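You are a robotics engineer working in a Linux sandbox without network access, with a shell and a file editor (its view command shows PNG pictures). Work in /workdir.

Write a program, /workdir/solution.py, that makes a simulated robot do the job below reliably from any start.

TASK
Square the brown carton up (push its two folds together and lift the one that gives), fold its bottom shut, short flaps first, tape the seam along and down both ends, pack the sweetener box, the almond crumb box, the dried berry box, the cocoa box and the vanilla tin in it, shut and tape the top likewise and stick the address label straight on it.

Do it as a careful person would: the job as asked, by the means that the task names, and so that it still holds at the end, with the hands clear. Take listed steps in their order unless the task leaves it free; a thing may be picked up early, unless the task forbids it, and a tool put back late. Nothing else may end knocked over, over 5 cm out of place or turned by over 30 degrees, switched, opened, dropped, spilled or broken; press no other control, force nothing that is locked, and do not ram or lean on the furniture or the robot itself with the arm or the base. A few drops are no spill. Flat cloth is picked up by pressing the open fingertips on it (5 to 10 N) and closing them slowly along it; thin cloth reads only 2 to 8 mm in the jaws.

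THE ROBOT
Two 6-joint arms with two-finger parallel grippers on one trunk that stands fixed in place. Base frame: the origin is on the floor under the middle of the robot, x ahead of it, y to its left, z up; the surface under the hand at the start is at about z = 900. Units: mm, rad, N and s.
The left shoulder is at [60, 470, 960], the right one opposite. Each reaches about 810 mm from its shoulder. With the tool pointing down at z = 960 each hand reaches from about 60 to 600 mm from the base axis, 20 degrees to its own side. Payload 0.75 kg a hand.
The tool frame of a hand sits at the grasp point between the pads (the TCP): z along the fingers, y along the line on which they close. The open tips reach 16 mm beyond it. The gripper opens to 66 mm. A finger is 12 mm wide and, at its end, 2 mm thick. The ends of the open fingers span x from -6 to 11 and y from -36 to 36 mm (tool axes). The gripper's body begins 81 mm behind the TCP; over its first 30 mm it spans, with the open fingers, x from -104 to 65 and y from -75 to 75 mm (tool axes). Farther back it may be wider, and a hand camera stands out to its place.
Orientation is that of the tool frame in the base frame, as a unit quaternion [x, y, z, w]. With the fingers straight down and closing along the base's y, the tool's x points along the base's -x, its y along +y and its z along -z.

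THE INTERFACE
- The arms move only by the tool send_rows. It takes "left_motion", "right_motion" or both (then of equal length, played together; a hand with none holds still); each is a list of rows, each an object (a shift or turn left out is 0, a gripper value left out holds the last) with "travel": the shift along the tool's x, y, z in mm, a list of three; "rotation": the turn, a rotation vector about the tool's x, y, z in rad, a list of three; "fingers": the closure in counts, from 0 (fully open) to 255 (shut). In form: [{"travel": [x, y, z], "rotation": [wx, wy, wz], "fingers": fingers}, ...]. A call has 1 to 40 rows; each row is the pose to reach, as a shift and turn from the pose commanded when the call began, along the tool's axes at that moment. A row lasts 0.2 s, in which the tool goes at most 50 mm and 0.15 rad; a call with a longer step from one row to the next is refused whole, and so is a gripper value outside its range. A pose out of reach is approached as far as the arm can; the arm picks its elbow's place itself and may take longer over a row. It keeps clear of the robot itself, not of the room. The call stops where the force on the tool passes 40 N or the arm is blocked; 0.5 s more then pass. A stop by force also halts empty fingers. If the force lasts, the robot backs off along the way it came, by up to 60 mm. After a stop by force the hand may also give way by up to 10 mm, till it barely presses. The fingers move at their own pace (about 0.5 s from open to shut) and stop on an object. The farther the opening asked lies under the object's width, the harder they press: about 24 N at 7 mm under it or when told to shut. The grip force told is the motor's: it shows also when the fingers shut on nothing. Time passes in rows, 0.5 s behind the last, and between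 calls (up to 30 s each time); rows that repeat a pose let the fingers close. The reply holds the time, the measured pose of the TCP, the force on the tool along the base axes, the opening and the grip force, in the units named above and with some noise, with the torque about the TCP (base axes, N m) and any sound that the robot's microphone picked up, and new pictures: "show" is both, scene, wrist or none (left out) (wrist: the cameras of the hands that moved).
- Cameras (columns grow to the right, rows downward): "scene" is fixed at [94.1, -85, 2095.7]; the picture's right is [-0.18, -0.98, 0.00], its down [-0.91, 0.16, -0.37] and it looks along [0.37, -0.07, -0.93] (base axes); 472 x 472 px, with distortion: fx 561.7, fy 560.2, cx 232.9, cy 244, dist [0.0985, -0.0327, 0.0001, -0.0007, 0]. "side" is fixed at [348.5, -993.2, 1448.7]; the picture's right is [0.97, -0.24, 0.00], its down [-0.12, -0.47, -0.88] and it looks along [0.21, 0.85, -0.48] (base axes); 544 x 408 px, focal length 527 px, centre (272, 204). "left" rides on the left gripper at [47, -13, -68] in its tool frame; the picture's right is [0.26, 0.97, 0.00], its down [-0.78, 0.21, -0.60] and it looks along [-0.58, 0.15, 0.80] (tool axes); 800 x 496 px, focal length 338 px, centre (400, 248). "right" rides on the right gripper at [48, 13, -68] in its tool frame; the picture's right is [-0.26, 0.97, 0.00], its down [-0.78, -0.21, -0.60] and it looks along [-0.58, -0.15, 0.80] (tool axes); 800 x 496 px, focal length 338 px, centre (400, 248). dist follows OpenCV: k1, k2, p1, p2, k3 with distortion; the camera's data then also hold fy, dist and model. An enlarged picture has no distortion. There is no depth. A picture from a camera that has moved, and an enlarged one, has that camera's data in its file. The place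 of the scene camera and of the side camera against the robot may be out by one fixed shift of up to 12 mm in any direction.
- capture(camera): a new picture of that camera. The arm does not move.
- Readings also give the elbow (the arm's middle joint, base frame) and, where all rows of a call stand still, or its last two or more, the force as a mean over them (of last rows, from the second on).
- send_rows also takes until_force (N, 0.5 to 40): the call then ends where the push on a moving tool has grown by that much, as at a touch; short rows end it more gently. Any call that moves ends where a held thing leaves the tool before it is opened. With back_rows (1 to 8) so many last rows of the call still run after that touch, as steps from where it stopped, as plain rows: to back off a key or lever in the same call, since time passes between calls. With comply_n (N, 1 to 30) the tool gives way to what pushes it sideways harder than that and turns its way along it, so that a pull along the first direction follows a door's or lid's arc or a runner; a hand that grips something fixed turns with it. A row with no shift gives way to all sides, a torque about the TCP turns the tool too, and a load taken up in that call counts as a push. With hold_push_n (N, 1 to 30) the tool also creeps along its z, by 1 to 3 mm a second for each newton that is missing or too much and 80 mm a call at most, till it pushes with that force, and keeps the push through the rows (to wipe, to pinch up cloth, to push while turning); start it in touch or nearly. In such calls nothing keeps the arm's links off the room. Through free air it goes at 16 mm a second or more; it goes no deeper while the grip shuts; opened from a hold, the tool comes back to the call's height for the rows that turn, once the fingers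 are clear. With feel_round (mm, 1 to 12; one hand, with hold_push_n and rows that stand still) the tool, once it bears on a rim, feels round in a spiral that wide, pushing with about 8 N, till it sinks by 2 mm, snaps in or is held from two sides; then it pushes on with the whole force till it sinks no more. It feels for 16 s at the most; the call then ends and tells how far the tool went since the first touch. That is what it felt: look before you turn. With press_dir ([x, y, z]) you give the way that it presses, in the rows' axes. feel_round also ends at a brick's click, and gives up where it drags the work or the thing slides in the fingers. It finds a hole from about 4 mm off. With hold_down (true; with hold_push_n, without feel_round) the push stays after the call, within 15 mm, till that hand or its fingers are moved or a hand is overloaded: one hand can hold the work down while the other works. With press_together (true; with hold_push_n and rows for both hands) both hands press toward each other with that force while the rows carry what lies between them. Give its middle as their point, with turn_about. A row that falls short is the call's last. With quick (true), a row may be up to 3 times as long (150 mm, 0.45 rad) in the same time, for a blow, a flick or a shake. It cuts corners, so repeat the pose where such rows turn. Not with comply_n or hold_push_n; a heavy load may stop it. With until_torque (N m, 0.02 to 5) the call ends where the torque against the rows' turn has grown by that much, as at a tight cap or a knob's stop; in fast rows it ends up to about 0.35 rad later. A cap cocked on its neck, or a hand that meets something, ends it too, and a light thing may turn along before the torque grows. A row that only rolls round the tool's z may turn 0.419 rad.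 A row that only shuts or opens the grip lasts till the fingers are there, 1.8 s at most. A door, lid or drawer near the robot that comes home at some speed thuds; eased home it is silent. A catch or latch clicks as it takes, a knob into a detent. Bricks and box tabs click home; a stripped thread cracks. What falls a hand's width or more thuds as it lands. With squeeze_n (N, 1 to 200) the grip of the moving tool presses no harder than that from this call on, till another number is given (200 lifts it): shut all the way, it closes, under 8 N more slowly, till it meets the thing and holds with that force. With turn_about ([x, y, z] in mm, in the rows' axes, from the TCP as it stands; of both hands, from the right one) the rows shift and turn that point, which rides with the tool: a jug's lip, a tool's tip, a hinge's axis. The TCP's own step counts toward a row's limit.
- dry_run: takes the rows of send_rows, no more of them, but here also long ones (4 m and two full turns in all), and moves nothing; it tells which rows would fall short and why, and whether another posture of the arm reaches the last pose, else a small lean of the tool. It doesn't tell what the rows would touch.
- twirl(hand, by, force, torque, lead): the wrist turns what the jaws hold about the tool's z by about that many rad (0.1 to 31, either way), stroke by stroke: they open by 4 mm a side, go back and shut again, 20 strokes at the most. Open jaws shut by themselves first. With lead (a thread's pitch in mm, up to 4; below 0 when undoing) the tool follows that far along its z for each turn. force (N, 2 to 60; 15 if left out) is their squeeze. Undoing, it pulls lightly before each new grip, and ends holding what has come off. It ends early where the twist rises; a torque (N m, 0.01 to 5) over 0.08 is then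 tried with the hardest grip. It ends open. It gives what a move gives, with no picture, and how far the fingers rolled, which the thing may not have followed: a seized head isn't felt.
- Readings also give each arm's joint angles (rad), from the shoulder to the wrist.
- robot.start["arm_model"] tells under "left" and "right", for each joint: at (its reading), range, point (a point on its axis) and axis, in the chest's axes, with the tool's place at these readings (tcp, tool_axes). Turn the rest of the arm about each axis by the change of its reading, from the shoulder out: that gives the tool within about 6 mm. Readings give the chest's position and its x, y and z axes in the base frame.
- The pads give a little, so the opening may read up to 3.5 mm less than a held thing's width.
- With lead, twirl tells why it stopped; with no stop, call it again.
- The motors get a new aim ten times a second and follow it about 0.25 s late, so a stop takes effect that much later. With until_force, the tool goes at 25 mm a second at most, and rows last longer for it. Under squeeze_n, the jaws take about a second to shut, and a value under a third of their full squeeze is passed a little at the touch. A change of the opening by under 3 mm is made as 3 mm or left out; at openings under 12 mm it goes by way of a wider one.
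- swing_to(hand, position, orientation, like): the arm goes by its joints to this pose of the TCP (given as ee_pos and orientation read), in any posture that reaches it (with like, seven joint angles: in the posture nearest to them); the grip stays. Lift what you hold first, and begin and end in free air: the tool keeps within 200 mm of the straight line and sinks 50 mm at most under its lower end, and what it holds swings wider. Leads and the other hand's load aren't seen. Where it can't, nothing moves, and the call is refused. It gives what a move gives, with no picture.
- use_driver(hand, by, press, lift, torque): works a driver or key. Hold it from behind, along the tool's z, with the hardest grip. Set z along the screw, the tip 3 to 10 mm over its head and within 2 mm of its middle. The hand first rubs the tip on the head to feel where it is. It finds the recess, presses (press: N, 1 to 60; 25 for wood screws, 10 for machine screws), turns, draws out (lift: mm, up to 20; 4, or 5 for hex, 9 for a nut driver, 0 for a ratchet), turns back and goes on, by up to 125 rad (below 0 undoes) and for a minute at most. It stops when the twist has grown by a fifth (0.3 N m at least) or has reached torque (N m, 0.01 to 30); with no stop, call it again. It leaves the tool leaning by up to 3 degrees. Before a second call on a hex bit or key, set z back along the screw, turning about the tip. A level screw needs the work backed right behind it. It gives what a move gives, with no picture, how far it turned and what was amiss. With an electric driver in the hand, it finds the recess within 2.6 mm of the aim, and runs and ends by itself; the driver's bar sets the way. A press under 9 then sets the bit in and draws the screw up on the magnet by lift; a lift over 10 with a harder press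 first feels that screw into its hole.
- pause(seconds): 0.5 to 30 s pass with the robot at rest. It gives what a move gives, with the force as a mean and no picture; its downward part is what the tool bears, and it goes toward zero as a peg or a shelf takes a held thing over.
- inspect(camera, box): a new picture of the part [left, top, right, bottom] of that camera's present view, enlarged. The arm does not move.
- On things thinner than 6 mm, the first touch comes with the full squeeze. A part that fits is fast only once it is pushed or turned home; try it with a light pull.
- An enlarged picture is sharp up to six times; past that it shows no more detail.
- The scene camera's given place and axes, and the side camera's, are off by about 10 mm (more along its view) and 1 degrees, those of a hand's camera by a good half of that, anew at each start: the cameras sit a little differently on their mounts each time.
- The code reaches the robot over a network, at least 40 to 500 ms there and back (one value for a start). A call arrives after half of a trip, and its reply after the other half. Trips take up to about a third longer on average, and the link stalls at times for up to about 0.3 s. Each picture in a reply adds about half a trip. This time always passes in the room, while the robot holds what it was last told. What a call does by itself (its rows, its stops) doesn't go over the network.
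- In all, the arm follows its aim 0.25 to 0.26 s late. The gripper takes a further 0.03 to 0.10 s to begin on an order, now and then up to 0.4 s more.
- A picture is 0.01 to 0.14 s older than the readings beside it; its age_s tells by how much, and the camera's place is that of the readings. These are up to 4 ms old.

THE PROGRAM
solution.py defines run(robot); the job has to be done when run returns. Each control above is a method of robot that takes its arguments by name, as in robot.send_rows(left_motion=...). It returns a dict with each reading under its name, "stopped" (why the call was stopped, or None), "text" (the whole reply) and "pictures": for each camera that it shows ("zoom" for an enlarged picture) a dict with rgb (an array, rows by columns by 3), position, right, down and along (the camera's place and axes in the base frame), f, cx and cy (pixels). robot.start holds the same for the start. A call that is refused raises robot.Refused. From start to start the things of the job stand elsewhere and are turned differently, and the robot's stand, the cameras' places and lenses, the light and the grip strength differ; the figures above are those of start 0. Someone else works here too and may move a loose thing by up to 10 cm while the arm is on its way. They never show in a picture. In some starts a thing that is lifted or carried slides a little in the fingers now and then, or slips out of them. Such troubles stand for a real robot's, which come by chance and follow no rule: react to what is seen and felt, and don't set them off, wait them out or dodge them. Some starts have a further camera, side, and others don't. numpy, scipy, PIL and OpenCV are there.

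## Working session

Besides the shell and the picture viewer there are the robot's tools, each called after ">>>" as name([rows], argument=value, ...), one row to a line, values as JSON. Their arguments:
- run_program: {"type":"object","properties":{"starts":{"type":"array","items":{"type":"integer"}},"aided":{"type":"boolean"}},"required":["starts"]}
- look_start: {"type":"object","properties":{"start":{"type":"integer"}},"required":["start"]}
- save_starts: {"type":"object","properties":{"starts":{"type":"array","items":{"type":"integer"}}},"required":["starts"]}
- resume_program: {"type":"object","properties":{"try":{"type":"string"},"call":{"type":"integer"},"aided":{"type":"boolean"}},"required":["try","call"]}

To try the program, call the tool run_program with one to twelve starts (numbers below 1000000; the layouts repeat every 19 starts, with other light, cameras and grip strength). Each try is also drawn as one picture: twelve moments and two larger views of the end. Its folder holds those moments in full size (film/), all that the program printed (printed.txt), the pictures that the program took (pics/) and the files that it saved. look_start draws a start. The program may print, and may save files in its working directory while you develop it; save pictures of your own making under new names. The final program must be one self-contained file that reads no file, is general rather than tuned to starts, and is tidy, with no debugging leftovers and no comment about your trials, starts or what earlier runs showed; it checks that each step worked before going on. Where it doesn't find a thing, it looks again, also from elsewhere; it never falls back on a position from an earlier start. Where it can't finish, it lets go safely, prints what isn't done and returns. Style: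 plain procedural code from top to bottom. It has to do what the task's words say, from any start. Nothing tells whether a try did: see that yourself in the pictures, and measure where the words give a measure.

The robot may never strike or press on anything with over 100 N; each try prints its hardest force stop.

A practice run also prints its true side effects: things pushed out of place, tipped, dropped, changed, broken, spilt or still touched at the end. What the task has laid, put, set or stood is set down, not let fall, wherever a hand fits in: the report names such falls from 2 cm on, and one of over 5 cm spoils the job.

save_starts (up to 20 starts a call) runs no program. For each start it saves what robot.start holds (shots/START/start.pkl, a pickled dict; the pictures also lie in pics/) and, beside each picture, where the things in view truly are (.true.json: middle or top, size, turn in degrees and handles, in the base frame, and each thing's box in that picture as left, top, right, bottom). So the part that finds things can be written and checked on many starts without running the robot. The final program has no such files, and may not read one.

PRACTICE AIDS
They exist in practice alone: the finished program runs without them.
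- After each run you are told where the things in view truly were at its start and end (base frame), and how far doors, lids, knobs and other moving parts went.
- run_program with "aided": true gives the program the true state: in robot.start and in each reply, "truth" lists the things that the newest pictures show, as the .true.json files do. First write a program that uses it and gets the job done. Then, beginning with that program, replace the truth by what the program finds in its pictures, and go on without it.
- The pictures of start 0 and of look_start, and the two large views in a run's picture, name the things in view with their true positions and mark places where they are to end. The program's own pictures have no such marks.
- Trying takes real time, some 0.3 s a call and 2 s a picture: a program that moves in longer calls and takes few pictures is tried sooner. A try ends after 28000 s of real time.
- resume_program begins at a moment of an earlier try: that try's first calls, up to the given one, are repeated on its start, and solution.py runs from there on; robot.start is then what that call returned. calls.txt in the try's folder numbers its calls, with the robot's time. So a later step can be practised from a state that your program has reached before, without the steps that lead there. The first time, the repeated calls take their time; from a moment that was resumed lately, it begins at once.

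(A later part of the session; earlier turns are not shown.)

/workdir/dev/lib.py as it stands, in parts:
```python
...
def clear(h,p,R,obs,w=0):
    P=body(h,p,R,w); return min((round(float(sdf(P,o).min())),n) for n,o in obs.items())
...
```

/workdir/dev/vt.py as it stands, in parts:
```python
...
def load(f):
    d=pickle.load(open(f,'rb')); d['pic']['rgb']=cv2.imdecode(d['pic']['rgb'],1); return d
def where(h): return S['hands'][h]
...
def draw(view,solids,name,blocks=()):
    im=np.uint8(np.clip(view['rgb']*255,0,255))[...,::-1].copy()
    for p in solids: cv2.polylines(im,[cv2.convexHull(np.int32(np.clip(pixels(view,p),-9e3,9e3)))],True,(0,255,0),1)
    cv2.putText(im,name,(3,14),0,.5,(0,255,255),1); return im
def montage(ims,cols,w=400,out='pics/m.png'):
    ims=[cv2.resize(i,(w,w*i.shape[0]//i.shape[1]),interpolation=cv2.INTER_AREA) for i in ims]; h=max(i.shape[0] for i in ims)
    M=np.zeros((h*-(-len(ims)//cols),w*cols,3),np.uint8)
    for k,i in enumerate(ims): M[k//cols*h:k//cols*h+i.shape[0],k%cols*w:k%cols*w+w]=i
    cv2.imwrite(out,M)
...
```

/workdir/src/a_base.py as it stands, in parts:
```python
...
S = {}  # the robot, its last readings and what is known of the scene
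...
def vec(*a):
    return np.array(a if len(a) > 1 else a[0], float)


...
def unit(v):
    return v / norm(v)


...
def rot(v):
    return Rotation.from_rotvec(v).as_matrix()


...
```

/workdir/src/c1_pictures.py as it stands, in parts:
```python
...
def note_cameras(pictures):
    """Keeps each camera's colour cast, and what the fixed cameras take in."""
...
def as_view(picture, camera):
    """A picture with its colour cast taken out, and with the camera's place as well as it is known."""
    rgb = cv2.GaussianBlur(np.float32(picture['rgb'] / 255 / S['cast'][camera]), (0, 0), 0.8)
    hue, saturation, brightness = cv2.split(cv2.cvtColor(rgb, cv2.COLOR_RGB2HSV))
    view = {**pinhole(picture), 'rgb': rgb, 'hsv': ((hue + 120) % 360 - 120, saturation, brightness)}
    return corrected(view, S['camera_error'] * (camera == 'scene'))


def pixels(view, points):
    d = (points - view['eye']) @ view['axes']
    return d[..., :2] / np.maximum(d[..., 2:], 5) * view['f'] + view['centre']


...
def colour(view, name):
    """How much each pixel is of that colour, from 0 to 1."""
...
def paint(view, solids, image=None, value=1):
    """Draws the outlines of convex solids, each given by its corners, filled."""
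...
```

```bash
cd /workdir; cat src/e_tape.py src/g_label.py
```

```text
# ---------------------------------------------------------------- taping

GRIP = aim(0, 46, 180)                             # the right hand's axes in the gun's frame
UPRIGHT = vec([0, 0, -1], [0, -1, 0], [-1, 0, 0])  # the upright gun's axes in the carton's frame
HOLDING_FORCE = 21.0
ROLLER_OUT = HALF_LENGTH + CARD / 2 + ROLLER_RADIUS  # from the carton's middle to the roller on an end wall
END_LEAN = {1: -84, -1: 44}   # how the gun leans on the carton's left and right end


def at_handle(gun, rise=0):
    return at(gun, *HANDLE) + rise * UP, gun[1] @ GRIP


def graspable(gun):
    """The gun's frame, turned about the handle as far as the wrist's range demands."""
    for turn in (0, -4, 4, -8, 8, -12, 12):
        turned = at(gun, *HANDLE) - gun[1] @ rz(turn) @ HANDLE, gun[1] @ rz(turn)
        if all(reachable('right', *at_handle(turned, rise)) for rise in (0, 150)):
            return turned
    raise Failed('the tape gun is out of reach')


def take_gun():
    for _ in range(3):
        S['gun'] = gun = graspable(see_gun())
        swing(right=(*at_handle(gun, 150), OPEN))
        move(right=at_handle(gun, 55))
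        settle('right')
        dev_wrist('right', 'gun')  #D
        move(speed=12, right=at_handle(gun))
        settle('right')
        jaws('right', 0)
        rep('right', 'gun'); tell('gun')  #D
        if holds('right', 22.5):
            S['right'].update(lever=GRIP.T @ (ROLLER - HANDLE), centre=GRIP.T @ (ROLL / 2 - HANDLE), weight=GUN_WEIGHT)
            move(speed=20, right=at_handle(gun, 150))
            rep('right', 'lifted'); tell('gun')  #D
            if holds('right', 22.5):
                return
        S['right'].update(EMPTY)
        move(right=[(*goal('right')[:2], OPEN), at_handle(gun, 150)])
        park('right')
    raise Failed('the tape gun could not be taken')


def put_gun_back():
    swing(speed=35, right=at_handle(S['gun'], 210))
    move(right=at_handle(S['gun'], 40))
    move(speed=8, right=at_handle(S['gun'], 6))
    S['right'].update(EMPTY)
    move(speed=4, right=at_handle(S['gun'], 2))
    rep('right', 'gun down'); tell('gun')  #D
    jaws('right', OPEN)
    move(speed=20, right=at_handle(S['gun'], 150))
    tell('gun', 'left')  #D
    park('right')


def roller_at(along, height, lean, press=(0, 0), across=0, turn=0):
    """The right hand with the gun's roller at a place in the carton's frame, pressing along and up.

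    The gun gives in the fingers under that force, so the hand turns on by as much.
    """
    force, axes = vec(0, *press), S['carton'][1] @ rz(turn)
    held = between(*S['held'], np.clip(lean / END_LEAN[-1], 0, 1))
    moment = np.cross(rx(lean) @ UPRIGHT @ (ROLLER - HANDLE), force)[0]
    p = at(S['carton'], across, along, height) - axes @ rx(lean) @ UPRIGHT @ held[1].T @ at(held, *ROLLER)
    return p, axes @ rx(lean + moment * GUN_GIVE) @ UPRIGHT @ held[1].T, 0, axes @ force


def find_roller(end):
    """Holds the gun as for the lid and as for the right end, and looks how it sits in the hand each time."""
    lid = LID[end]
    S['held'] = [(-GRIP.T @ HANDLE, GRIP.T)] * 2
    swing(speed=35, right=roller_at(-220, lid + 70, 10))
    for k, place in enumerate(((-165, lid + 30, 0), (-160, lid - 20, END_LEAN[-1]))):
        move(right=roller_at(*place))
        (tips, R), (origin, axes) = where('right'), S['held'][k]
        origin, axes = see_held_gun((tips + R @ origin, R @ axes))
        S['held'][k:] = [((origin - tips) @ R, R.T @ axes)] * (2 - k)
        print('   held', GRIP @ at(S['held'][k], *ROLLER) + HANDLE - ROLLER, np.degrees(rotvec(GRIP @ S['held'][k][1])))  #D


def roll(along, height, lean, press=(0, 0), follow=0.0, across=0, turn=0, speed=7):
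    """Takes the roller to a place and gives how much farther it gets, along and up, than in free air.

    By the share to follow, the later places shift to where the pressed surface is felt to be.
    """
    S['roller'] = along, height, lean
    across, along, height = S['felt'] - S['free'] + (across + norm(press) * 0.7, along, height)
    move(speed=speed, spin=5, keep_trim=True, right=roller_at(along, height, lean, press, across, turn))
    ahead = lag('right') @ S['carton'][1] - S['free']
    dev_roller((*S['roller'], press, turn, S['felt'], S['free']))  #D
    require(holds('right', 25), 'the tape gun slipped')
    require(norm(ahead) < 30, 'the tape gun is caught')
    if not any(press):
        S['free'] = S['free'] + np.clip(ahead, -6, 6)
    elif follow:
        direction = unit(vec(0, *press))
        S['felt'] = S['felt'] + follow * direction * np.clip(ahead @ direction, -9, 9)
    return ahead[1:]


def rips():
    """How many lengths of tape were heard to come off the roll."""
    return S['heard'].count('rip')


def roll_on_wall(side, height, newtons, follow=0.0, across=0, turn=0):
    """Rolls to a height on the left (1) or right (-1) end wall, and counts the tape that is heard to stick."""
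    before = rips()
    ahead = roll(side * ROLLER_OUT, height, END_LEAN[side], (-side * newtons, 0), follow, across, turn + 1 + side)
    S['on ends'][side] += rips() - before
    return ahead


def roll_over_end(side, heights, lengths):
    """Rolls over an end wall, and to and fro with the gun turned a little till enough tape is heard to stick."""
    for way, newtons, across, turn in ((1, 4.7, 0, 0), (-1, 5.4, 5, 4 * side), (1, 5.4, -5, -4 * side),
                                       (-1, 6, 9, 0), (1, 6, 0, 8 * side)):
        for height in heights[::way]:
            if way > 0 or S['on ends'][side] < lengths:
                roll_on_wall(side, height, newtons, 0.8, across, turn)
        if S['on ends'][side] >= lengths:
            return


def roll_up_to_edge(side, lid, heights, lengths=9):
    """Rolls on up an end wall until enough tape sticks or the roller runs over the edge, and tells if it did."""
    for height in heights:
        if S['on ends'][side] >= lengths:
            break
        ahead = roll_on_wall(side, lid + height, 4.5)
        if -side * ahead[0] > 9:
            S['felt'][2] += np.clip(height + ahead[1] - ROLLER_RADIUS - 4, -20, 25)
            return True
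    return False


def roll_up_right_end(lid):
    roll(-ROLLER_OUT - 14, lid - 44, END_LEAN[-1])
    roll_over_end(-1, lid - vec(44, 40, 27, 17), 2)
    require(roll_up_to_edge(-1, lid, range(-8, 46, 7)), 'the tape gun missed the edge of the lid')


def roll_on_lid(lid, along, lean, follow=1.0, across=0, harder=0):
    return roll(along, lid + ROLLER_RADIUS, lean, (0, -np.interp(lean, (10, 30), (6, 4.5)) - harder), follow, across)


def roll_along_lid(lid, bare, *places):
    """Rolls from the first place through the others, and goes back where a bare part isn't heard to take tape."""
    across = harder = 0
    for last, place in zip(places, places[1:]):
        before = rips()
        roll_on_lid(lid, *place, 1, across, harder)
        for retry in ((across, 1.3), (8, 1.3), (-8, 1.3)):
            if rips() == before and any(last[0] - 10 < along < place[0] for along in bare):
                for way_point in (last, place):
                    roll_on_lid(lid, *way_point, 0.5, *retry)
                if rips() > before:
                    across, harder = retry


def roll_down_left_end(lid):
    """Rolls off the lid's edge and down the end wall, and tips the blade onto the tape."""
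    level = roll_on_lid(lid, 90, -14, 0)
    for along in range(99, 160, 9):
        ahead = roll_on_lid(lid, along, -14, 0)
        if (ahead - level) @ (1, -1) > 8:
            break
    S['felt'][1] += np.clip(along + ahead[0] - ROLLER_OUT, -22, 28)
    ckpt('edge')  #D
    roll(ROLLER_OUT + 12, lid + 4, -35, speed=10)
    roll(ROLLER_OUT + 18, lid - 16, END_LEAN[1], speed=10)
    roll(ROLLER_OUT + 16, lid - 42, END_LEAN[1], turn=2)
    for height in lid - vec(42, 40, 30):
        roll_on_wall(1, height, 4.5, 0.8)
    felt = S['felt'][2]
    if roll_up_to_edge(1, lid, range(-21, 22, 7), 3):
        roll(ROLLER_OUT + 16, S['roller'][1] + felt - S['felt'][2], END_LEAN[1], turn=2, speed=10)
        roll(ROLLER_OUT + 16, lid - 26, END_LEAN[1], turn=2, speed=10)
    roll_over_end(1, lid - vec(26, 41, 56), 3)
    ckpt('cut')  #D
    for lean in (-60, -42, -36, -30, -24, -18):
        roll(ROLLER_OUT, lid - 54, lean, (-3, 0), speed=12)
        if 'snap' in S['heard']:
            break


def withdraw_gun(lid):
    """Takes the gun off the carton and away to the right, and then the left hand."""
    along, height, lean = S['roller']
    if abs(along) >= ROLLER_OUT:
        along = np.sign(along) * (ROLLER_OUT + 25) + S['felt'][1]
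        move(speed=8, keep_trim=True, right=roller_at(along, height + S['felt'][2], lean))
    move(speed=20, right=[roller_at(along, lid + 45, -48 if along > 90 else lean, across=-25 * (along > 0)),
                          roller_at(min(along, -60), lid + 70, 0), roller_at(-220, lid + 70, 10)])
    move(speed=12, left=[(where('left')[0], *goal('left')[1:3]), back_off('left', 30, 12), back_off('left', 45, 50)])
    cart('taped')  #D
    park('left')


def hold_seam(end):
    """Presses both long flaps shut near the left end, with a finger of the left hand on each."""
    point, R = at(S['carton'], 0, 72, LID[end]), S['carton'][1] @ aim(-90, 33)
    swing(left=above('left', (point, R, 56), 100))
    move(speed=15, left=(point + 58 * UP, R))
    settle('left', within=3)
    move(speed=7, left=[(point + 36 * UP, R), (point + 5 * UP, R, 56, -9 * UP), (point + 8 * UP, R, 36, -12 * UP)])
    press_down('left', HOLDING_FORCE)
    rel('left', 'seam'); cart()  #D


def hold_far_flap(end):
    """Moves the left hand out of the gun's way, to press on the far flap."""
    point, R = at(S['carton'], 58, 60, LID[end] + 3), S['carton'][1] @ aim(-134, 31)
    move(speed=12, left=[(where('left')[0], *goal('left')[1:3]), (where('left')[0] + 25 * UP, goal('left')[1], 24)])
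    cart('let go')  #D
    move(speed=20, spin=8, left=[(at(S['carton'], 30, 95, LID[end] + 35), S['carton'][1] @ aim(-105, 35)),
                                 (point + 20 * UP, R)])
    settle('left', within=3)
    move(speed=7, left=[(point + 4 * UP, R), (point + 4 * UP, R, 24, -8 * UP)])
    press_down('left', HOLDING_FORCE - 4)
    rel('left', 'far flap'); cart()  #D


def lay_tape(end, bare):
    """Rolls the tape up the right end, along the seam and down the left end, and cuts it there."""
    lid = LID[end]
    S.update(felt=np.zeros(3), free=np.zeros(3), roller=(-ROLLER_OUT - 18, lid - 42, END_LEAN[-1]))
    move(speed=15, right=roller_at(*S['roller']))
    settle('right', within=3)
    hold_seam(end)
    ckpt('hover' + end)  #D
    S['heard'].clear()
    try:
        roll_up_right_end(lid)
        roll(-78, lid + ROLLER_RADIUS + 14, 32)
        roll_on_lid(lid, -76, 30)
        roll_along_lid(lid, bare, (-76, 30), (-50, 18), (-22, 6), (6, 0))
        hold_far_flap(end)
        roll_along_lid(lid, bare, (6, 0), (34, -6), (62, -10), (88, -14))
        roll_down_left_end(lid)
    except Failed as trouble:
        print('Taping was broken off:', trouble)
    print('   heard', rips(), S['on ends'], 'snap' in S['heard'])  #D
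    withdraw_gun(lid)


def tape(end):
    """Tapes the seam, and goes over it again where the tape is seen or heard to be missing."""
    bare, long = np.arange(-95, 100, 10), 53
    S['on ends'] = {-1: 0, 1: 0}
    for _ in range(3):
        bring_to(S['bench'], end, 90, long)
        take_gun()
        try:
            find_roller(end)
            ckpt('gun' + end)  #D
            lay_tape(end, bare)
        finally:
            put_gun_back()
        dev_show(end, 'taped')  #D
        bare, long = see_bare_seam(end)
        if not len(bare) and min(S['on ends'].values()) >= 2:
            return
    raise Failed(f'the {end} could not be taped all along')
# ---------------------------------------------------------------- the label

def peel_label():
    """Pinches the label's free end with the left hand and draws it off its feeder."""
    for _ in range(3):
        S['label'] = label = see_label()
        point, R = at(label, 15 - LABEL[0] / 2, 0, 0), label[1] @ aim(0, 25, 90)
        back = -label[1][:, 0]
        swing(left=(point + 60 * back + 110 * UP, R, 30))
        move(speed=20, left=(point + 32 * back + 14 * UP, R))
        settle('left')
        move(speed=6, left=(point, R))
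        settle('left')
        jaws('left', 0)
        move(speed=7, left=(point + 50 * back + 5 * UP, R))
        move(speed=12, left=(point + 100 * back + 65 * UP, R))
        rep('left', 'peeled'); tell('address'); dev_keep('peeled', label[0], 190); dev_wrist('left', 'peeled')  #D
        if label_is_off():
            return
        jaws('left', 30)
        park('left')
    raise Failed('the label could not be peeled off')


def stick_label():
    """Lays the label along the lid, pins it with the right hand while the left lets go, and smooths it."""
    S['carton'] = carton = see_carton('top', 90, 90)
    peel_label()
    lid, held = LID['top'], 52

    def laying(along, height, dip, opening=0):
        return at(carton, 0, along, lid + height), carton[1] @ aim(-90, dip, 90), opening

    def on_label(across, along, height, force=0):
        return at(carton, across, along, lid + height), carton[1] @ aim(40, 62), 0, -force * UP

    move(left=shifted('left', 60 * UP))
    swing(speed=30, left=laying(held + 20, 130, 15))
    move(speed=15, left=laying(held, 85, 15))
    settle('left')
    tell('address', 'over'); ckpt('label'); dev_keep('labelover', at(carton, 0, 0, 130), 150); dev_wrist('left', 'label')  #D
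    move(speed=7, left=[laying(held - 13, 50, 15), laying(held - 5, 25, 22), laying(held, 4, 24)])
    rep('left', 'laid'); tell('address'); snap('side', at(carton, 0, 0, 110), 150, 'laid')  #D
    swing(right=on_label(0, 0, 90))
    move(speed=15, right=on_label(0, 0, 14))
    move(speed=6, right=[on_label(0, 0, 2), on_label(0, 0, 2, 7)])
    move(left=laying(held, 9, 24, 11))
    move(speed=4, left=laying(held + 35, 9, 24, 11))
    tell('address', 'out')  #D
    move(speed=15, left=laying(held + 80, 70, 24, 11))
    park('left')
    for across, along in ((0, 52), (24, 52), (24, -36), (-24, -36), (-24, 52)):
        move(speed=14, right=[(where('right')[0] + 8 * UP, goal('right')[1]), on_label(across, along, 10)])
        move(speed=6, right=[on_label(across, along, 2), on_label(across, along, 2, 6)])
    move(speed=15, right=[(where('right')[0] + up * UP, goal('right')[1]) for up in (0, 90)])
    tell('address', 'stuck'); cart()  #D
    park('right')
```

```bash
cd /workdir; cat src/f_pack.py; cat dev/dry.py
```

```text
# ---------------------------------------------------------------- turning the carton over

def turn_over():
    """Clamps the carton by its ends, just under its centre of gravity, and rolls it over in the air.

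    The right fingertips grip the card, as they stand square on it; the left ones only back it.
    """
    S['carton'] = see_carton('bottom', 90, 90)
    slide_to(S['turning'], 'bottom', by_end_walls)
    S['carton'] = carton = see_carton('bottom', 90, 90)
    pivot = 92

    def clamp(height, dip, roll, gap=0, force=0):
        hands = by_end_walls(carton, height, gap, force)
        return {'left': by_end_walls(carton, height + 6, gap, force)['left'],
                'right': (hands['right'][0], carton[1] @ aim(90, dip, roll), *hands['right'][2:])}

    landing = LID['bottom'] - pivot
    swing(**clamp(210, 8, 270, 45))
    move(speed=20, **clamp(pivot, 8, 270, 18))
    settle('left', 'right')
    move(speed=5, keep_trim=True, **together([clamp(pivot, 8, 270), clamp(pivot, 8, 270, 0, 12)]))
    rel('left', 'clamp'); rel('right'); cart()  #D
    move(speed=10, keep_trim=True, **clamp(180, 0, 270, 0, 12))
    rel('left', 'lifted'); rel('right'); cart()  #D
    move(spin=6, keep_trim=True, **together(clamp(180, 0, roll, 0, 12) for roll in (225, 180, 135, 90)))
    cart('rolled')  #D
    move(speed=8, keep_trim=True, **together([clamp(115, 8, 90, 0, 12), clamp(landing - 5, 8, 90, 0, 12)]))
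    rep('left', 'down'); rep('right'); cart()  #D
    move(speed=6, keep_trim=True, **together([clamp(landing, 8, 90), clamp(landing + 5, 8, 90, 22)]))
    cart('free')  #D
    move(**clamp(210, 8, 90, 45))
    park('left', 'right')
    require(S.get('dry') or T('brown carton')['centre'][2] < 965, 'not turned')  #D


def splay_long_flaps():
    """Bends the top's long flaps outward to make room: the right hand pinches one, the left hooks the other."""
    S['carton'] = carton = see_carton('top', 0, 0)

    def bending(angle, gap, rise=0, newtons=0):
        far, near = (on_flap(HALF_WIDTH, LID['top'] + LONG_HINGE, -angle, *a) for a in ((56, -gap), (52 + rise,)))
        return {'left': (at(carton, far[0], 42, far[1] + rise), carton[1] @ aim(-100, 44), 0,
                         newtons * carton[1] @ vec(cos(angle), 0, -sin(angle))),
                'right': (at(carton, -near[0], 38, near[1]), carton[1] @ ry(-angle) @ aim(-90, 85))}

    swing(left=bending(0, 24, 70)['left'], right=(*bending(0, 24, 70)['right'], 44))
    move(speed=15, **bending(0, 24, 35))
    settle('left', 'right')
    move(speed=12, **bending(0, 24))
    jaws('right', 0)
    require(holds('right', CARD), 'a long flap could not be pinched')
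    move(speed=6, spin=4, **together(bending(angle, 7, 0, min(6, angle / 3)) for angle in np.linspace(0, SPLAY / 0.58, 7)))
    wait(6)
    rep('left', 'splay'); rep('right'); cart()  #D
    move(speed=10, spin=5, **bending(SPLAY, 14))
    jaws('right', 26)
    move(speed=15, left=bending(SPLAY - 10, 24, 70)['left'], right=back_off('right', 70))
    cart('splayed')  #D
    park('left', 'right')


# ---------------------------------------------------------------- packing

BITE, LEAN = 13, 13   # how far the fingertips reach under an item's top, and its lean as it goes in


def packing_grip(name):
    """A grip is the hand's turn against the item, its dip, its offset along the item and its lean sideways."""
    return 0, 76 if name.endswith('tin') else 63, 0, 0


def at_item(name, frame, grip, rise=0):
    turn, dip, offset, lean = grip
    return at(frame, offset, 0, ITEMS[name][0][2] - BITE) + rise * UP, frame[1] @ rx(lean) @ aim(turn, dip)


def ways_round(name, frame):
    """The frames in which an item looks the same."""
    turns = range(-60, 121, 15) if name.endswith('tin') else (0, 180)
    return [(frame[0], frame[1] @ rz(turn)) for turn in turns]


def room_for(hand, name, frame, grip, things):
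    """The hand's clearance on its way down to an item; negative where it doesn't reach."""
    if not all(reachable(hand, *at_item(name, frame, grip, rise)) for rise in (0, 45)):
        return -99
    return min(clearance(hand, *at_item(name, frame, grip, rise), OPEN, things) for rise in (0, 30))


def direct_way(name, frame, things):
    """The item's frame in which the right hand can take it for packing, if there is one."""
    rooms = [(room_for('right', name, way, packing_grip(name), things), way) for way in ways_round(name, frame)]
    room, way = max(rooms, key=lambda r: min(r[0], 12) - abs(wrap(heading(r[1][1][:, 0]) - 45)) / 100)
    return way if room > 5 else None


def free_spots(name, things):
    """Places where an item can stand, wholly on the board or wholly off it."""
    for x, y, turn in itertools.product(np.arange(S['edge'] + 60, 600, 20), range(-460, 260, 20), range(-60, 91, 15)):
        inside = BOARD[:2] / 2 - np.abs(local(S['board'], vec(x, y, 0))[:2])
        extent = np.abs(S['board'][1].T @ rz(turn))[:2, :2] @ ITEMS[name][0][:2] / 2
        if (inside > extent).all() or (inside < -extent - 15).any():
            yield flat_frame(x, y, turn, TABLE + BOARD[2] * (inside > 0).all())


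def plan_relay(name, frame, things):
    """A hand, its grip and a spot, to bring an item to where the right hand can take it for packing."""
    size, picks = ITEMS[name][0], []
    later = [(turn, *packing_grip(name)[1:]) for turn in (-12, 12)]
    grips = itertools.product((0, 8, -8, 16, -16), (63, 55, 48, 42), (0, -size[0] / 4), (0, 9, -9))
    for grip, hand, way in itertools.product(grips, SHOULDER, ways_round(name, frame)[::3 if size[0] == size[1] else 1]):
        room = room_for(hand, name, way, grip, things)
        if room > 3:
            picks.append((abs(grip[0]) / 2 - grip[1] / 6 - grip[2] / 7 + abs(grip[3]) / 3 - min(room, 14), hand, way, grip))
    spots = [spot for spot in sorted(free_spots(name, things), key=lambda spot: norm(spot[0] - frame[0]))
             if all(stretch('right', *at_item(name, spot, grip, 45)) < REACH - 8 for grip in later)]
    picks.sort(key=lambda pick: pick[0])
    for _, hand, way, grip in picks[:3] + picks[3::8]:
        for spot in spots:
            corners = vec([(*at(spot, x * size[0] / 2, y * size[1] / 2, 28), 0) for x in (-1, 0, 1) for y in (-1, 1)])
            if (room_for(hand, name, spot, grip, things[1:]) > 12 and min(distance(corners, t) for t in things) > 13
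                    and all(room_for('right', name, spot, other, things[1:]) > 12 for other in later)):
                return hand, way, grip, spot
    raise Failed(f'the {name} is out of reach')


def pick(hand, name, frame, grip):
    """Takes an item and lifts it; tells whether the hand holds it."""
    size = ITEMS[name][0]
    swing(**{hand: (*at_item(name, frame, grip, 150), OPEN)})
    move(**{hand: at_item(name, frame, grip, 40)})
    settle(hand)
    dev_wrist(hand, name)  #D
    move(speed=10, **{hand: at_item(name, frame, grip)})
    settle(hand)
    jaws(hand, 0)
    rep(hand, 'pick ' + name); tell(name)  #D
    if holds(hand, size[1]):
        S[hand]['weight'] = size.prod() / 150000
        move(speed=18, **{hand: at_item(name, frame, grip, 150)})
        tell(name, 'lifted')  #D
        if holds(hand, size[1]):
            return True
    S[hand].update(EMPTY)
    jaws(hand, OPEN)
    move(**{hand: at_item(name, frame, grip, 150)})
    park(hand)
    return False


def relay(name, things):
    hand, way, grip, spot = plan_relay(name, S[name], things)
    print('   relay', name, hand, grip, spot[0], round(heading(spot[1][:, 0])))  #D
    if not pick(hand, name, way, grip):
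        return
    swing(speed=35, **{hand: at_item(name, spot, grip, 150)})
    move(**{hand: at_item(name, spot, grip, 14)})
    settle(hand)
    lower_until_stopped(hand, 35)
    S[hand].update(EMPTY)
    move(speed=5, **{hand: (where(hand)[0], goal(hand)[1])})
    jaws(hand, OPEN)
    S[name] = spot
    move(**{hand: at_item(name, spot, grip, 150)})
    tell(name, 'relayed')  #D
    park(hand)


def put_in(name):
    """Lowers the item in the right hand to its place in the carton, leaning so that the fingers clear the wall."""
    size, (across, along) = ITEMS[name]

    def pose(share, rise):
        axes = S['carton'][1] @ ry(-np.sign(across) * LEAN * share) @ rz(-90 if along < 0 else 90)
        foot = at(S['carton'], across * share, along * (1 + share) / 2, FLOOR + size[1] / 2 * sin(LEAN))
        return at_item(name, (foot, axes), packing_grip(name), rise)

    move(right=above('right', goal('right'), 55))
    swing(speed=35, right=pose(0, 205))
    move(speed=18, right=[pose(0.2, 110), pose(0.7, 62), pose(1, 46)])
    settle('right')
    rep('right', 'over'); tell(name); cart(); snap('side', at(S['carton'], 0, 0, 130), 170, 'over_' + name[:5])  #D
    require(lag('right')[2] < 5, 'blocked')  #D
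    move(speed=8, keep_trim=True, right=pose(1, 6))
    height = lower_until_stopped('right', 30, 4) - pose(1, 0)[0][2]
    rep('right', 'in %.1f' % height); tell(name); cart()  #D
    held = holds('right', size[1])
    S['right'].update(EMPTY)
    move(speed=5, right=(where('right')[0] + UP, goal('right')[1]))
    jaws('right', size[1] + 8)
    move(speed=10, right=[pose(1, 25), pose(0.7, 62)])
    move(right=pose(0, 190))
    tell(name, 'packed'); cart()  #D
    park('right')
    return held


def pack(name):
    for _ in range(5):
        S['carton'] = see_carton('top', 0, -SPLAY)
        S[name] = see_item(name)
        things = surroundings(name) + carton_blocks(S['carton'], 'top', (-SPLAY, 0) * 2)
        way = direct_way(name, S[name], things)
        if way is None:
            relay(name, things)
        elif pick('right', name, way, packing_grip(name)) and put_in(name):
            del S[name]
            return
    raise Failed(f'the {name} could not be packed')

"dry.py [starts]: runs ../solution.py against a kinematic stand-in; reports reach and clearance"
import sys,os,io,json,glob,pickle,contextlib,traceback,numpy as np
from scipy.spatial.transform import Rotation as Rot
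src=open('/workdir/solution.py').read(); code=compile(src,'solution.py','exec'); L=src.split('\n')
os.makedirs('/tmp/dry',exist_ok=True); os.chdir('/tmp/dry')
ALL=os.environ.get('ALL'); OLD=('pinch_upper_layer','push_folds_together','touch_down')
V='-v' in sys.argv; starts=[int(a) for a in sys.argv[1:] if a!='-v'] or [0,1,2,3,4,5,6,7,8,9,10,11,12,14,15]
def segd(a,b,c,d):
    P=a+(b-a)*np.linspace(0,1,12)[:,None]; Q=c+(d-c)*np.linspace(0,1,12)[:,None]
    return np.linalg.norm(P[:,None]-Q[None],axis=2).min()
for s in starts:
    G={}; exec(code,G); S=G['S']
    st=pickle.load(open(f'/workdir/shots/{s}/start.pkl','rb')); tr={}
    for f in glob.glob(f'/workdir/shots/{s}/pics/*.true.json'):
        t=json.load(open(f))
        for x in (t if isinstance(t,list) else t['things']): tr[x['name']]=x
    c=tr['sweetener box']['centre']
    tr.setdefault('red tape gun',{'name':'red tape gun','centre':[c[0]-92,c[1]-646,929],'yaw':0})
    st['truth']=list(tr.values()); clock=[0]
    class R:
        start=st
        class Refused(Exception): pass
        def rd(s):
            r={'text':'','stopped':None,'truth':[],'t':clock[0]}
            for h in('left','right'):
                p,Rm,w=S[h]['goal'][:3]; r[h+'_ee_pos']=p-Rm[:,2]*16; r[h+'_orientation']=Rot.from_matrix(Rm).as_quat(); r[h+'_joint angles']=np.insert(S[h]['q'],2,0); r[h+'_grip_width']=w
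            return r
        def send_rows(s,**k): clock[0]+=.9+.2*len(next(iter(k.values()))); return s.rd()
        def pause(s,seconds): clock[0]+=seconds; return s.rd()
    worst={}
    def stepname():
        names=[f.name for f in traceback.extract_stack() if f.filename=='solution.py' and f.name not in('play','move','swing','jaws','settle','park','run','<lambda>','dry_roll')]
        return names[-1] if names else 'run'
    def pts(h,p,Rm,w):
        P=G['hand_points'](h,w); P[:,:3]=p+P[:,:3]@Rm.T; q=G['inverse'](h,p,Rm)
        if q is not None:
            _,_,e,wr=G['forward'](h,q); P=np.vstack([P,[[*(wr+(e-wr)*t),38] for t in np.linspace(.1,1,8)]])
        return P
    def dev_path(paths):
        if 'gun' not in S: return
        nm=stepname(); n=len(next(iter(paths.values())))
        def put(k,d):
            if d<worst.get((nm,k),999): worst[nm,k]=d
        for i in sorted({*range(0,n,2),n-1}):
            P={}
            for h in('left','right'):
                p,Rm,w=G['in_full'](paths[h][i],S[h]['goal'])[:3] if h in paths else S[h]['goal'][:3]; R2=G['within_reach'](h,p,Rm); P[h]=pts(h,p,R2,w)
                if h in paths: put(h[0]+'lean',-np.degrees(np.linalg.norm(G['rotvec'](Rm.T@R2)))*10+30)
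            put('arms',(np.linalg.norm(P['left'][:,None,:3]-P['right'][None,:,:3],axis=2)-P['left'][:,None,3]-P['right'][None,:,3]).min())
            fr=[f for f,_ in traceback.walk_stack(None) if f.f_code.co_name in('pick','relay','put_in')]; but=fr[0].f_locals['name'] if fr else None
            obs=dict(zip(['table','back','board','feeder','label','gun']+[n[:5] for n in G['ITEMS'] if n in S and n!=but],G['surroundings'](but)))
            if nm in('take_gun','put_gun_back','lay_tape','roll','withdraw_gun','find_roller'): del obs['gun']
            if nm in('lay_tape','roll','withdraw_gun','find_roller') and 'right' in paths:
                p,Rm=paths['right'][i][:2]; Gm=Rm@G['GRIP'].T; o=p-Gm@G['HANDLE']
                gp=np.array([[*(o+Gm@G['vec'](37+54*np.cos(a),9+54*np.sin(a),z)),0] for a in np.arange(0,6.3,.4) for z in(-29,29)]+[[*(o+Gm@G['vec'](x,-18.6,0)),18] for x in(-140,-100,-60)]+[[*(o+Gm@G['vec'](141.5,-50.4,z)),12] for z in(-20,20)])
                for k,ob in obs.items(): put('G'+k,G['distance'](gp,ob))
                if nm=='find_roller': put('Gcarton',min(G['distance'](gp,b) for b in G['carton_blocks'](S['carton'],'bottom' if S.get('step',0)<8 else 'top',(52,90)*2)))
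                put('Gleft%d'%(round(G['local'](S['carton'],o+Gm@G['ROLLER'])[1]/20)*20),(np.linalg.norm(P['left'][:,None,:3]-gp[None,:,:3],axis=2)-P['left'][:,None,3]-gp[None,:,3]).min())
            if 'label' in nm: del obs['label']
            for h in paths:
                for k,o in obs.items(): put(h[0]+k,G['distance'](P[h][np.r_[12:72,84:len(P[h])]],o))
    G['dev_path']=dev_path
    G['holds']=lambda *a: True
    for f in('rep','cart','tell','snap','ckpt'): G[f]=lambda *a,**k: None
    G['require']=lambda *a: None
    def low(hand,most,step=7):
        G['move'](**{hand:G['shifted'](hand,-G['UP']*most*.4)}); return G['goal'](hand)[0][2]
    G['lower_until_stopped']=low; roll0=G['roll']
    def dry_roll(a,h,l,*r,**k):
        roll0(a,h,l,*r,**k); S['heard']+=['rip']+['snap']*(l==-30); lid=171 if S.get('step',0)<8 else 101
        return np.array([10.,0]) if (l==44 and h>lid+9) or (l==-14 and a>108) else np.zeros(2)
    G['roll']=dry_roll
    see0=G['see_bare_seam']
    G['see_bare_seam']=lambda e:(S.update({'on ends':{1:3,-1:3}}),see0(e))[1]
    if 'dry_patch' in G: G['dry_patch'](G)
    S['dry']=True; out=io.StringIO(); msg='ok'
    try:
        with contextlib.redirect_stdout(out): G['run'](R())
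    except Exception as e:
        tb=[f for f in traceback.extract_tb(e.__traceback__) if f.filename=='solution.py' and f.name not in('play','move','commands','<dictcomp>','run')]
        msg='FAIL '+repr(e)[:150]+''.join('\n     '+f.name+': '+L[f.lineno-1].strip()[:110] for f in tb[-2:])+''.join('\n   '+l for l in out.getvalue().split('\n') if 'REACH' in l)
    if V: print(out.getvalue())
    print(s,f"{S['calls']} calls {clock[0]:.0f}s",msg,' '.join(f'{a[:14]}/{b}={d:.0f}' if 'lean' not in b else f'{a[:14]}/{b}={(30-d)/10:.0f}' for (a,b),d in worst.items() if (ALL or a not in OLD) and d<(4 if 'table' in b else 22 if 'Gleft' in b else 10) and 'lean' not in b or (ALL or a not in OLD) and 'lean' in b and d<-40))
```

```bash
cd /workdir; ls runs/088_start19 | head -60; cat > dev/c1.py <<'E'
exec(open('/workdir/dev/vt.py').read())
run=sys.argv[1]; S.clear(); a=load(run+'/v_002_all.pkl'); note_cameras({'scene':a['pic']}); ims=[]
for f in sorted(glob.glob(run+'/v_*_tip.pkl')):
    d=load(f); S['hands']=d['hands']; v=as_view(d['pic'],'scene'); h=d['hand']; p,R=where(h)
    sol=[p+vec([(x*w,y*t,-b) for b,w,t in((0,6,2),(52,24,21)) for x in(-1,1) for y in(-1,1)])@R.T]
    ims.append(draw(v,sol,h))
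montage(ims,7,230)
E
python3 dev/c1.py runs/088_start25
```

```text
calls.txt
film
film.png
log.txt
pics
printed.txt
solution.py
touch_left.pkl
touch_right.pkl
v_002_all.pkl
v_003_board.pkl
v_004_gun.pkl
v_005_flat.pkl
v_007_tip.pkl
v_009_tip.pkl
v_011_tip.pkl
v_013_tip.pkl
v_015_tip.pkl
v_017_tip.pkl
v_019_tip.pkl
v_022_tip.pkl
v_024_tip.pkl
v_026_tip.pkl
v_029_tip.pkl
v_031_tip.pkl
v_033_tip.pkl
v_038_tip.pkl
v_078_tip.pkl
v_080_tip.pkl
v_082_tip.pkl
v_084_tip.pkl
v_087_tip.pkl
v_089_tip.pkl
v_091_tip.pkl
v_093_tip.pkl
v_096_tip.pkl
v_098_tip.pkl
v_100_tip.pkl
v_102_tip.pkl
v_104_tip.pkl
v_107_tip.pkl
```

View /workdir/pics/m.png

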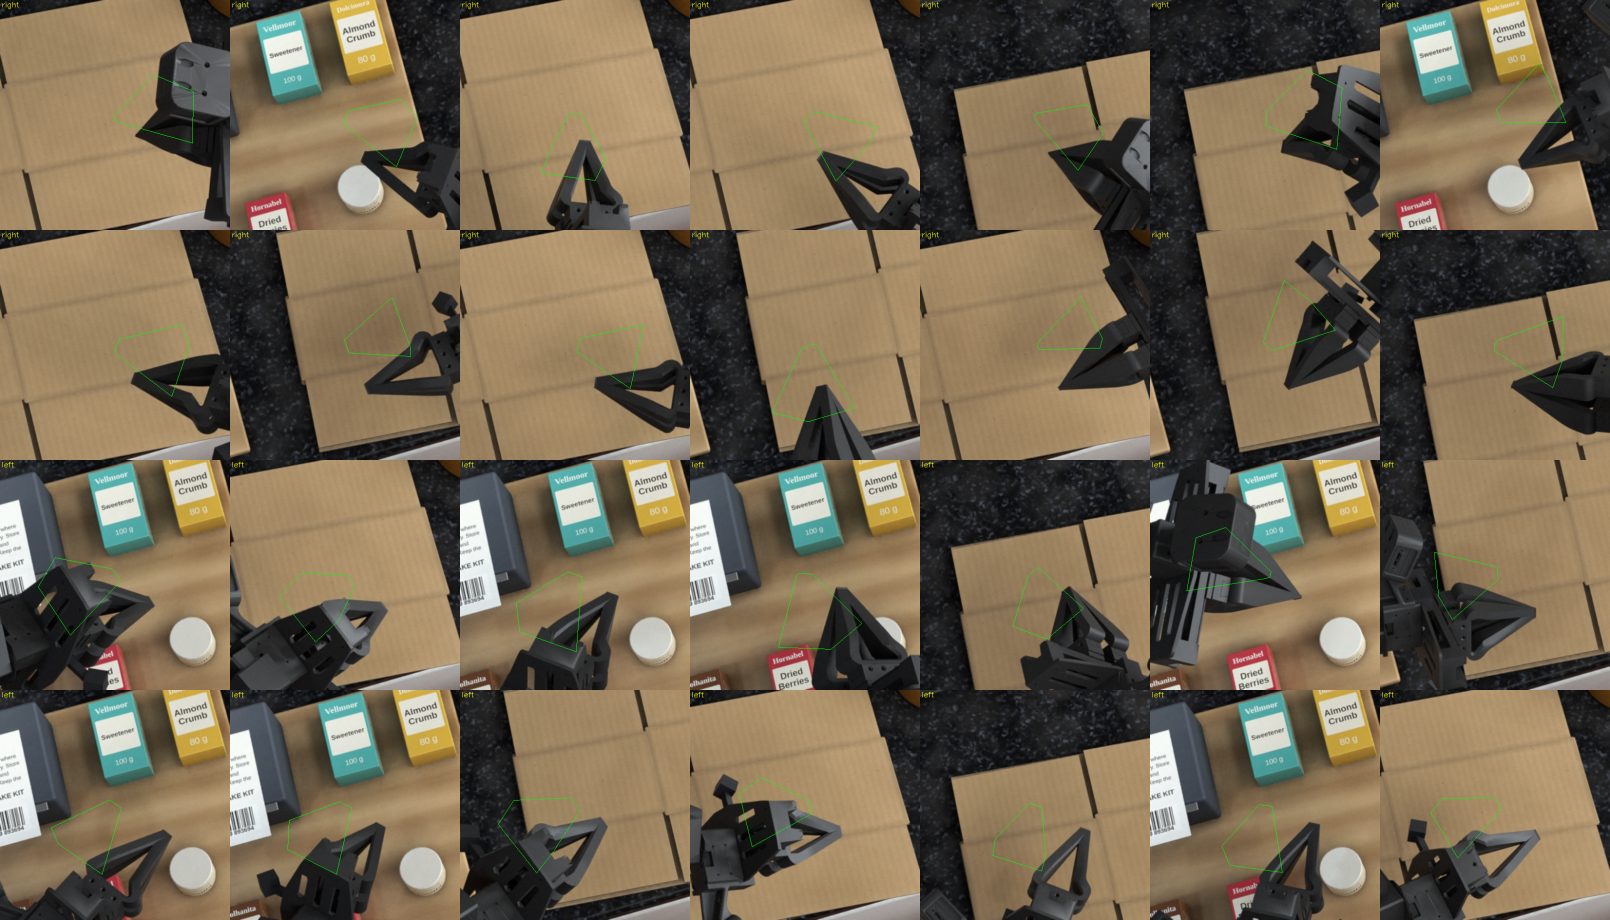

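```bash
cd /workdir; cat > dev/c2.py <<'E'
exec(open('/workdir/dev/vt.py').read())
def tipfind(view,h):
    p,R=where(h); b=view['hsv'][2]
    dark=np.uint8((colour(view,'dark')>.3)|(b<.33*np.percentile(b,70)))
    dark=np.uint8((view['hsv'][1]<.26)&(b<.62*np.percentile(b,75))|(b<.3*np.percentile(b,75)))
    dark=cv2.morphologyEx(dark,cv2.MORPH_OPEN,np.ones((3,3)))
    im=cv2.drawContours(dark*0,cv2.findContours(dark,cv2.RETR_EXTERNAL,cv2.CHAIN_APPROX_SIMPLE)[0],-1,1,cv2.FILLED).astype(np.float32)
    ray=unit(p-view['eye']); found=[]; u0=pixels(view,p); H=110
    pad=cv2.copyMakeBorder(im,H,H,H,H,cv2.BORDER_CONSTANT,value=.5)
    for turn in np.arange(-14,15,1.):
        M=rot(ray*np.radians(turn))@R
        def sol(back,g): return p+vec([(x*(6+TW*k+g),y*(2+TT*k+g),-k+g*(k==0)) for k in(0,back) for x in(-1,1) for y in(-1,1)])@M.T
        v={**view,'centre':view['centre']-u0+H}
        ins=paint(v,[sol(40,0)],np.zeros((2*H+1,)*2,np.uint8)); out=paint(v,[sol(30,6)],ins*0)&~paint(v,[sol(60,0)],ins*0)
        sc=cv2.matchTemplate(pad,np.float32(ins/ins.sum()-out/out.sum()),cv2.TM_CCORR)
        _,best,_,loc=cv2.minMaxLoc(sc); found.append((best,turn,vec(loc),sol(40,0)))
    best,turn,loc,s=max(found,key=lambda f:f[0])
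    return best,turn,loc,s,u0
TW,TT=.34,.36
if __name__=='__main__':
  out={}
  for run in sys.argv[1:]:
    S.clear(); a=load(run+'/v_002_all.pkl'); note_cameras({'scene':a['pic']}); ims=[]; o=[]
    for f in sorted(glob.glob(run+'/v_*_tip.pkl')):
        d=load(f); S['hands']=d['hands']; v=as_view(d['pic'],'scene'); h=d['hand']
        best,turn,loc,s,u0=tipfind(v,h)
        ims.append(draw({**v,'centre':v['centre']+loc-u0},[s],'%.2f %d'%(best,turn)))
        o.append(dict(h=h,q=np.delete(vec(d['q']),2),q7=d['q'],p=where(h)[0],R=where(h)[1],view={k:v[k] for k in('eye','axes','f','centre')},uv=loc,turn=turn,score=best))
    pickle.dump(o,open(run+'/tips.pkl','wb'))
  montage(ims,7,230)
E
time python3 dev/c2.py runs/088_start{19,26,27,29,25}
```

```text
real	0m25.031s
user	0m23.159s
sys	0m0.561s
```

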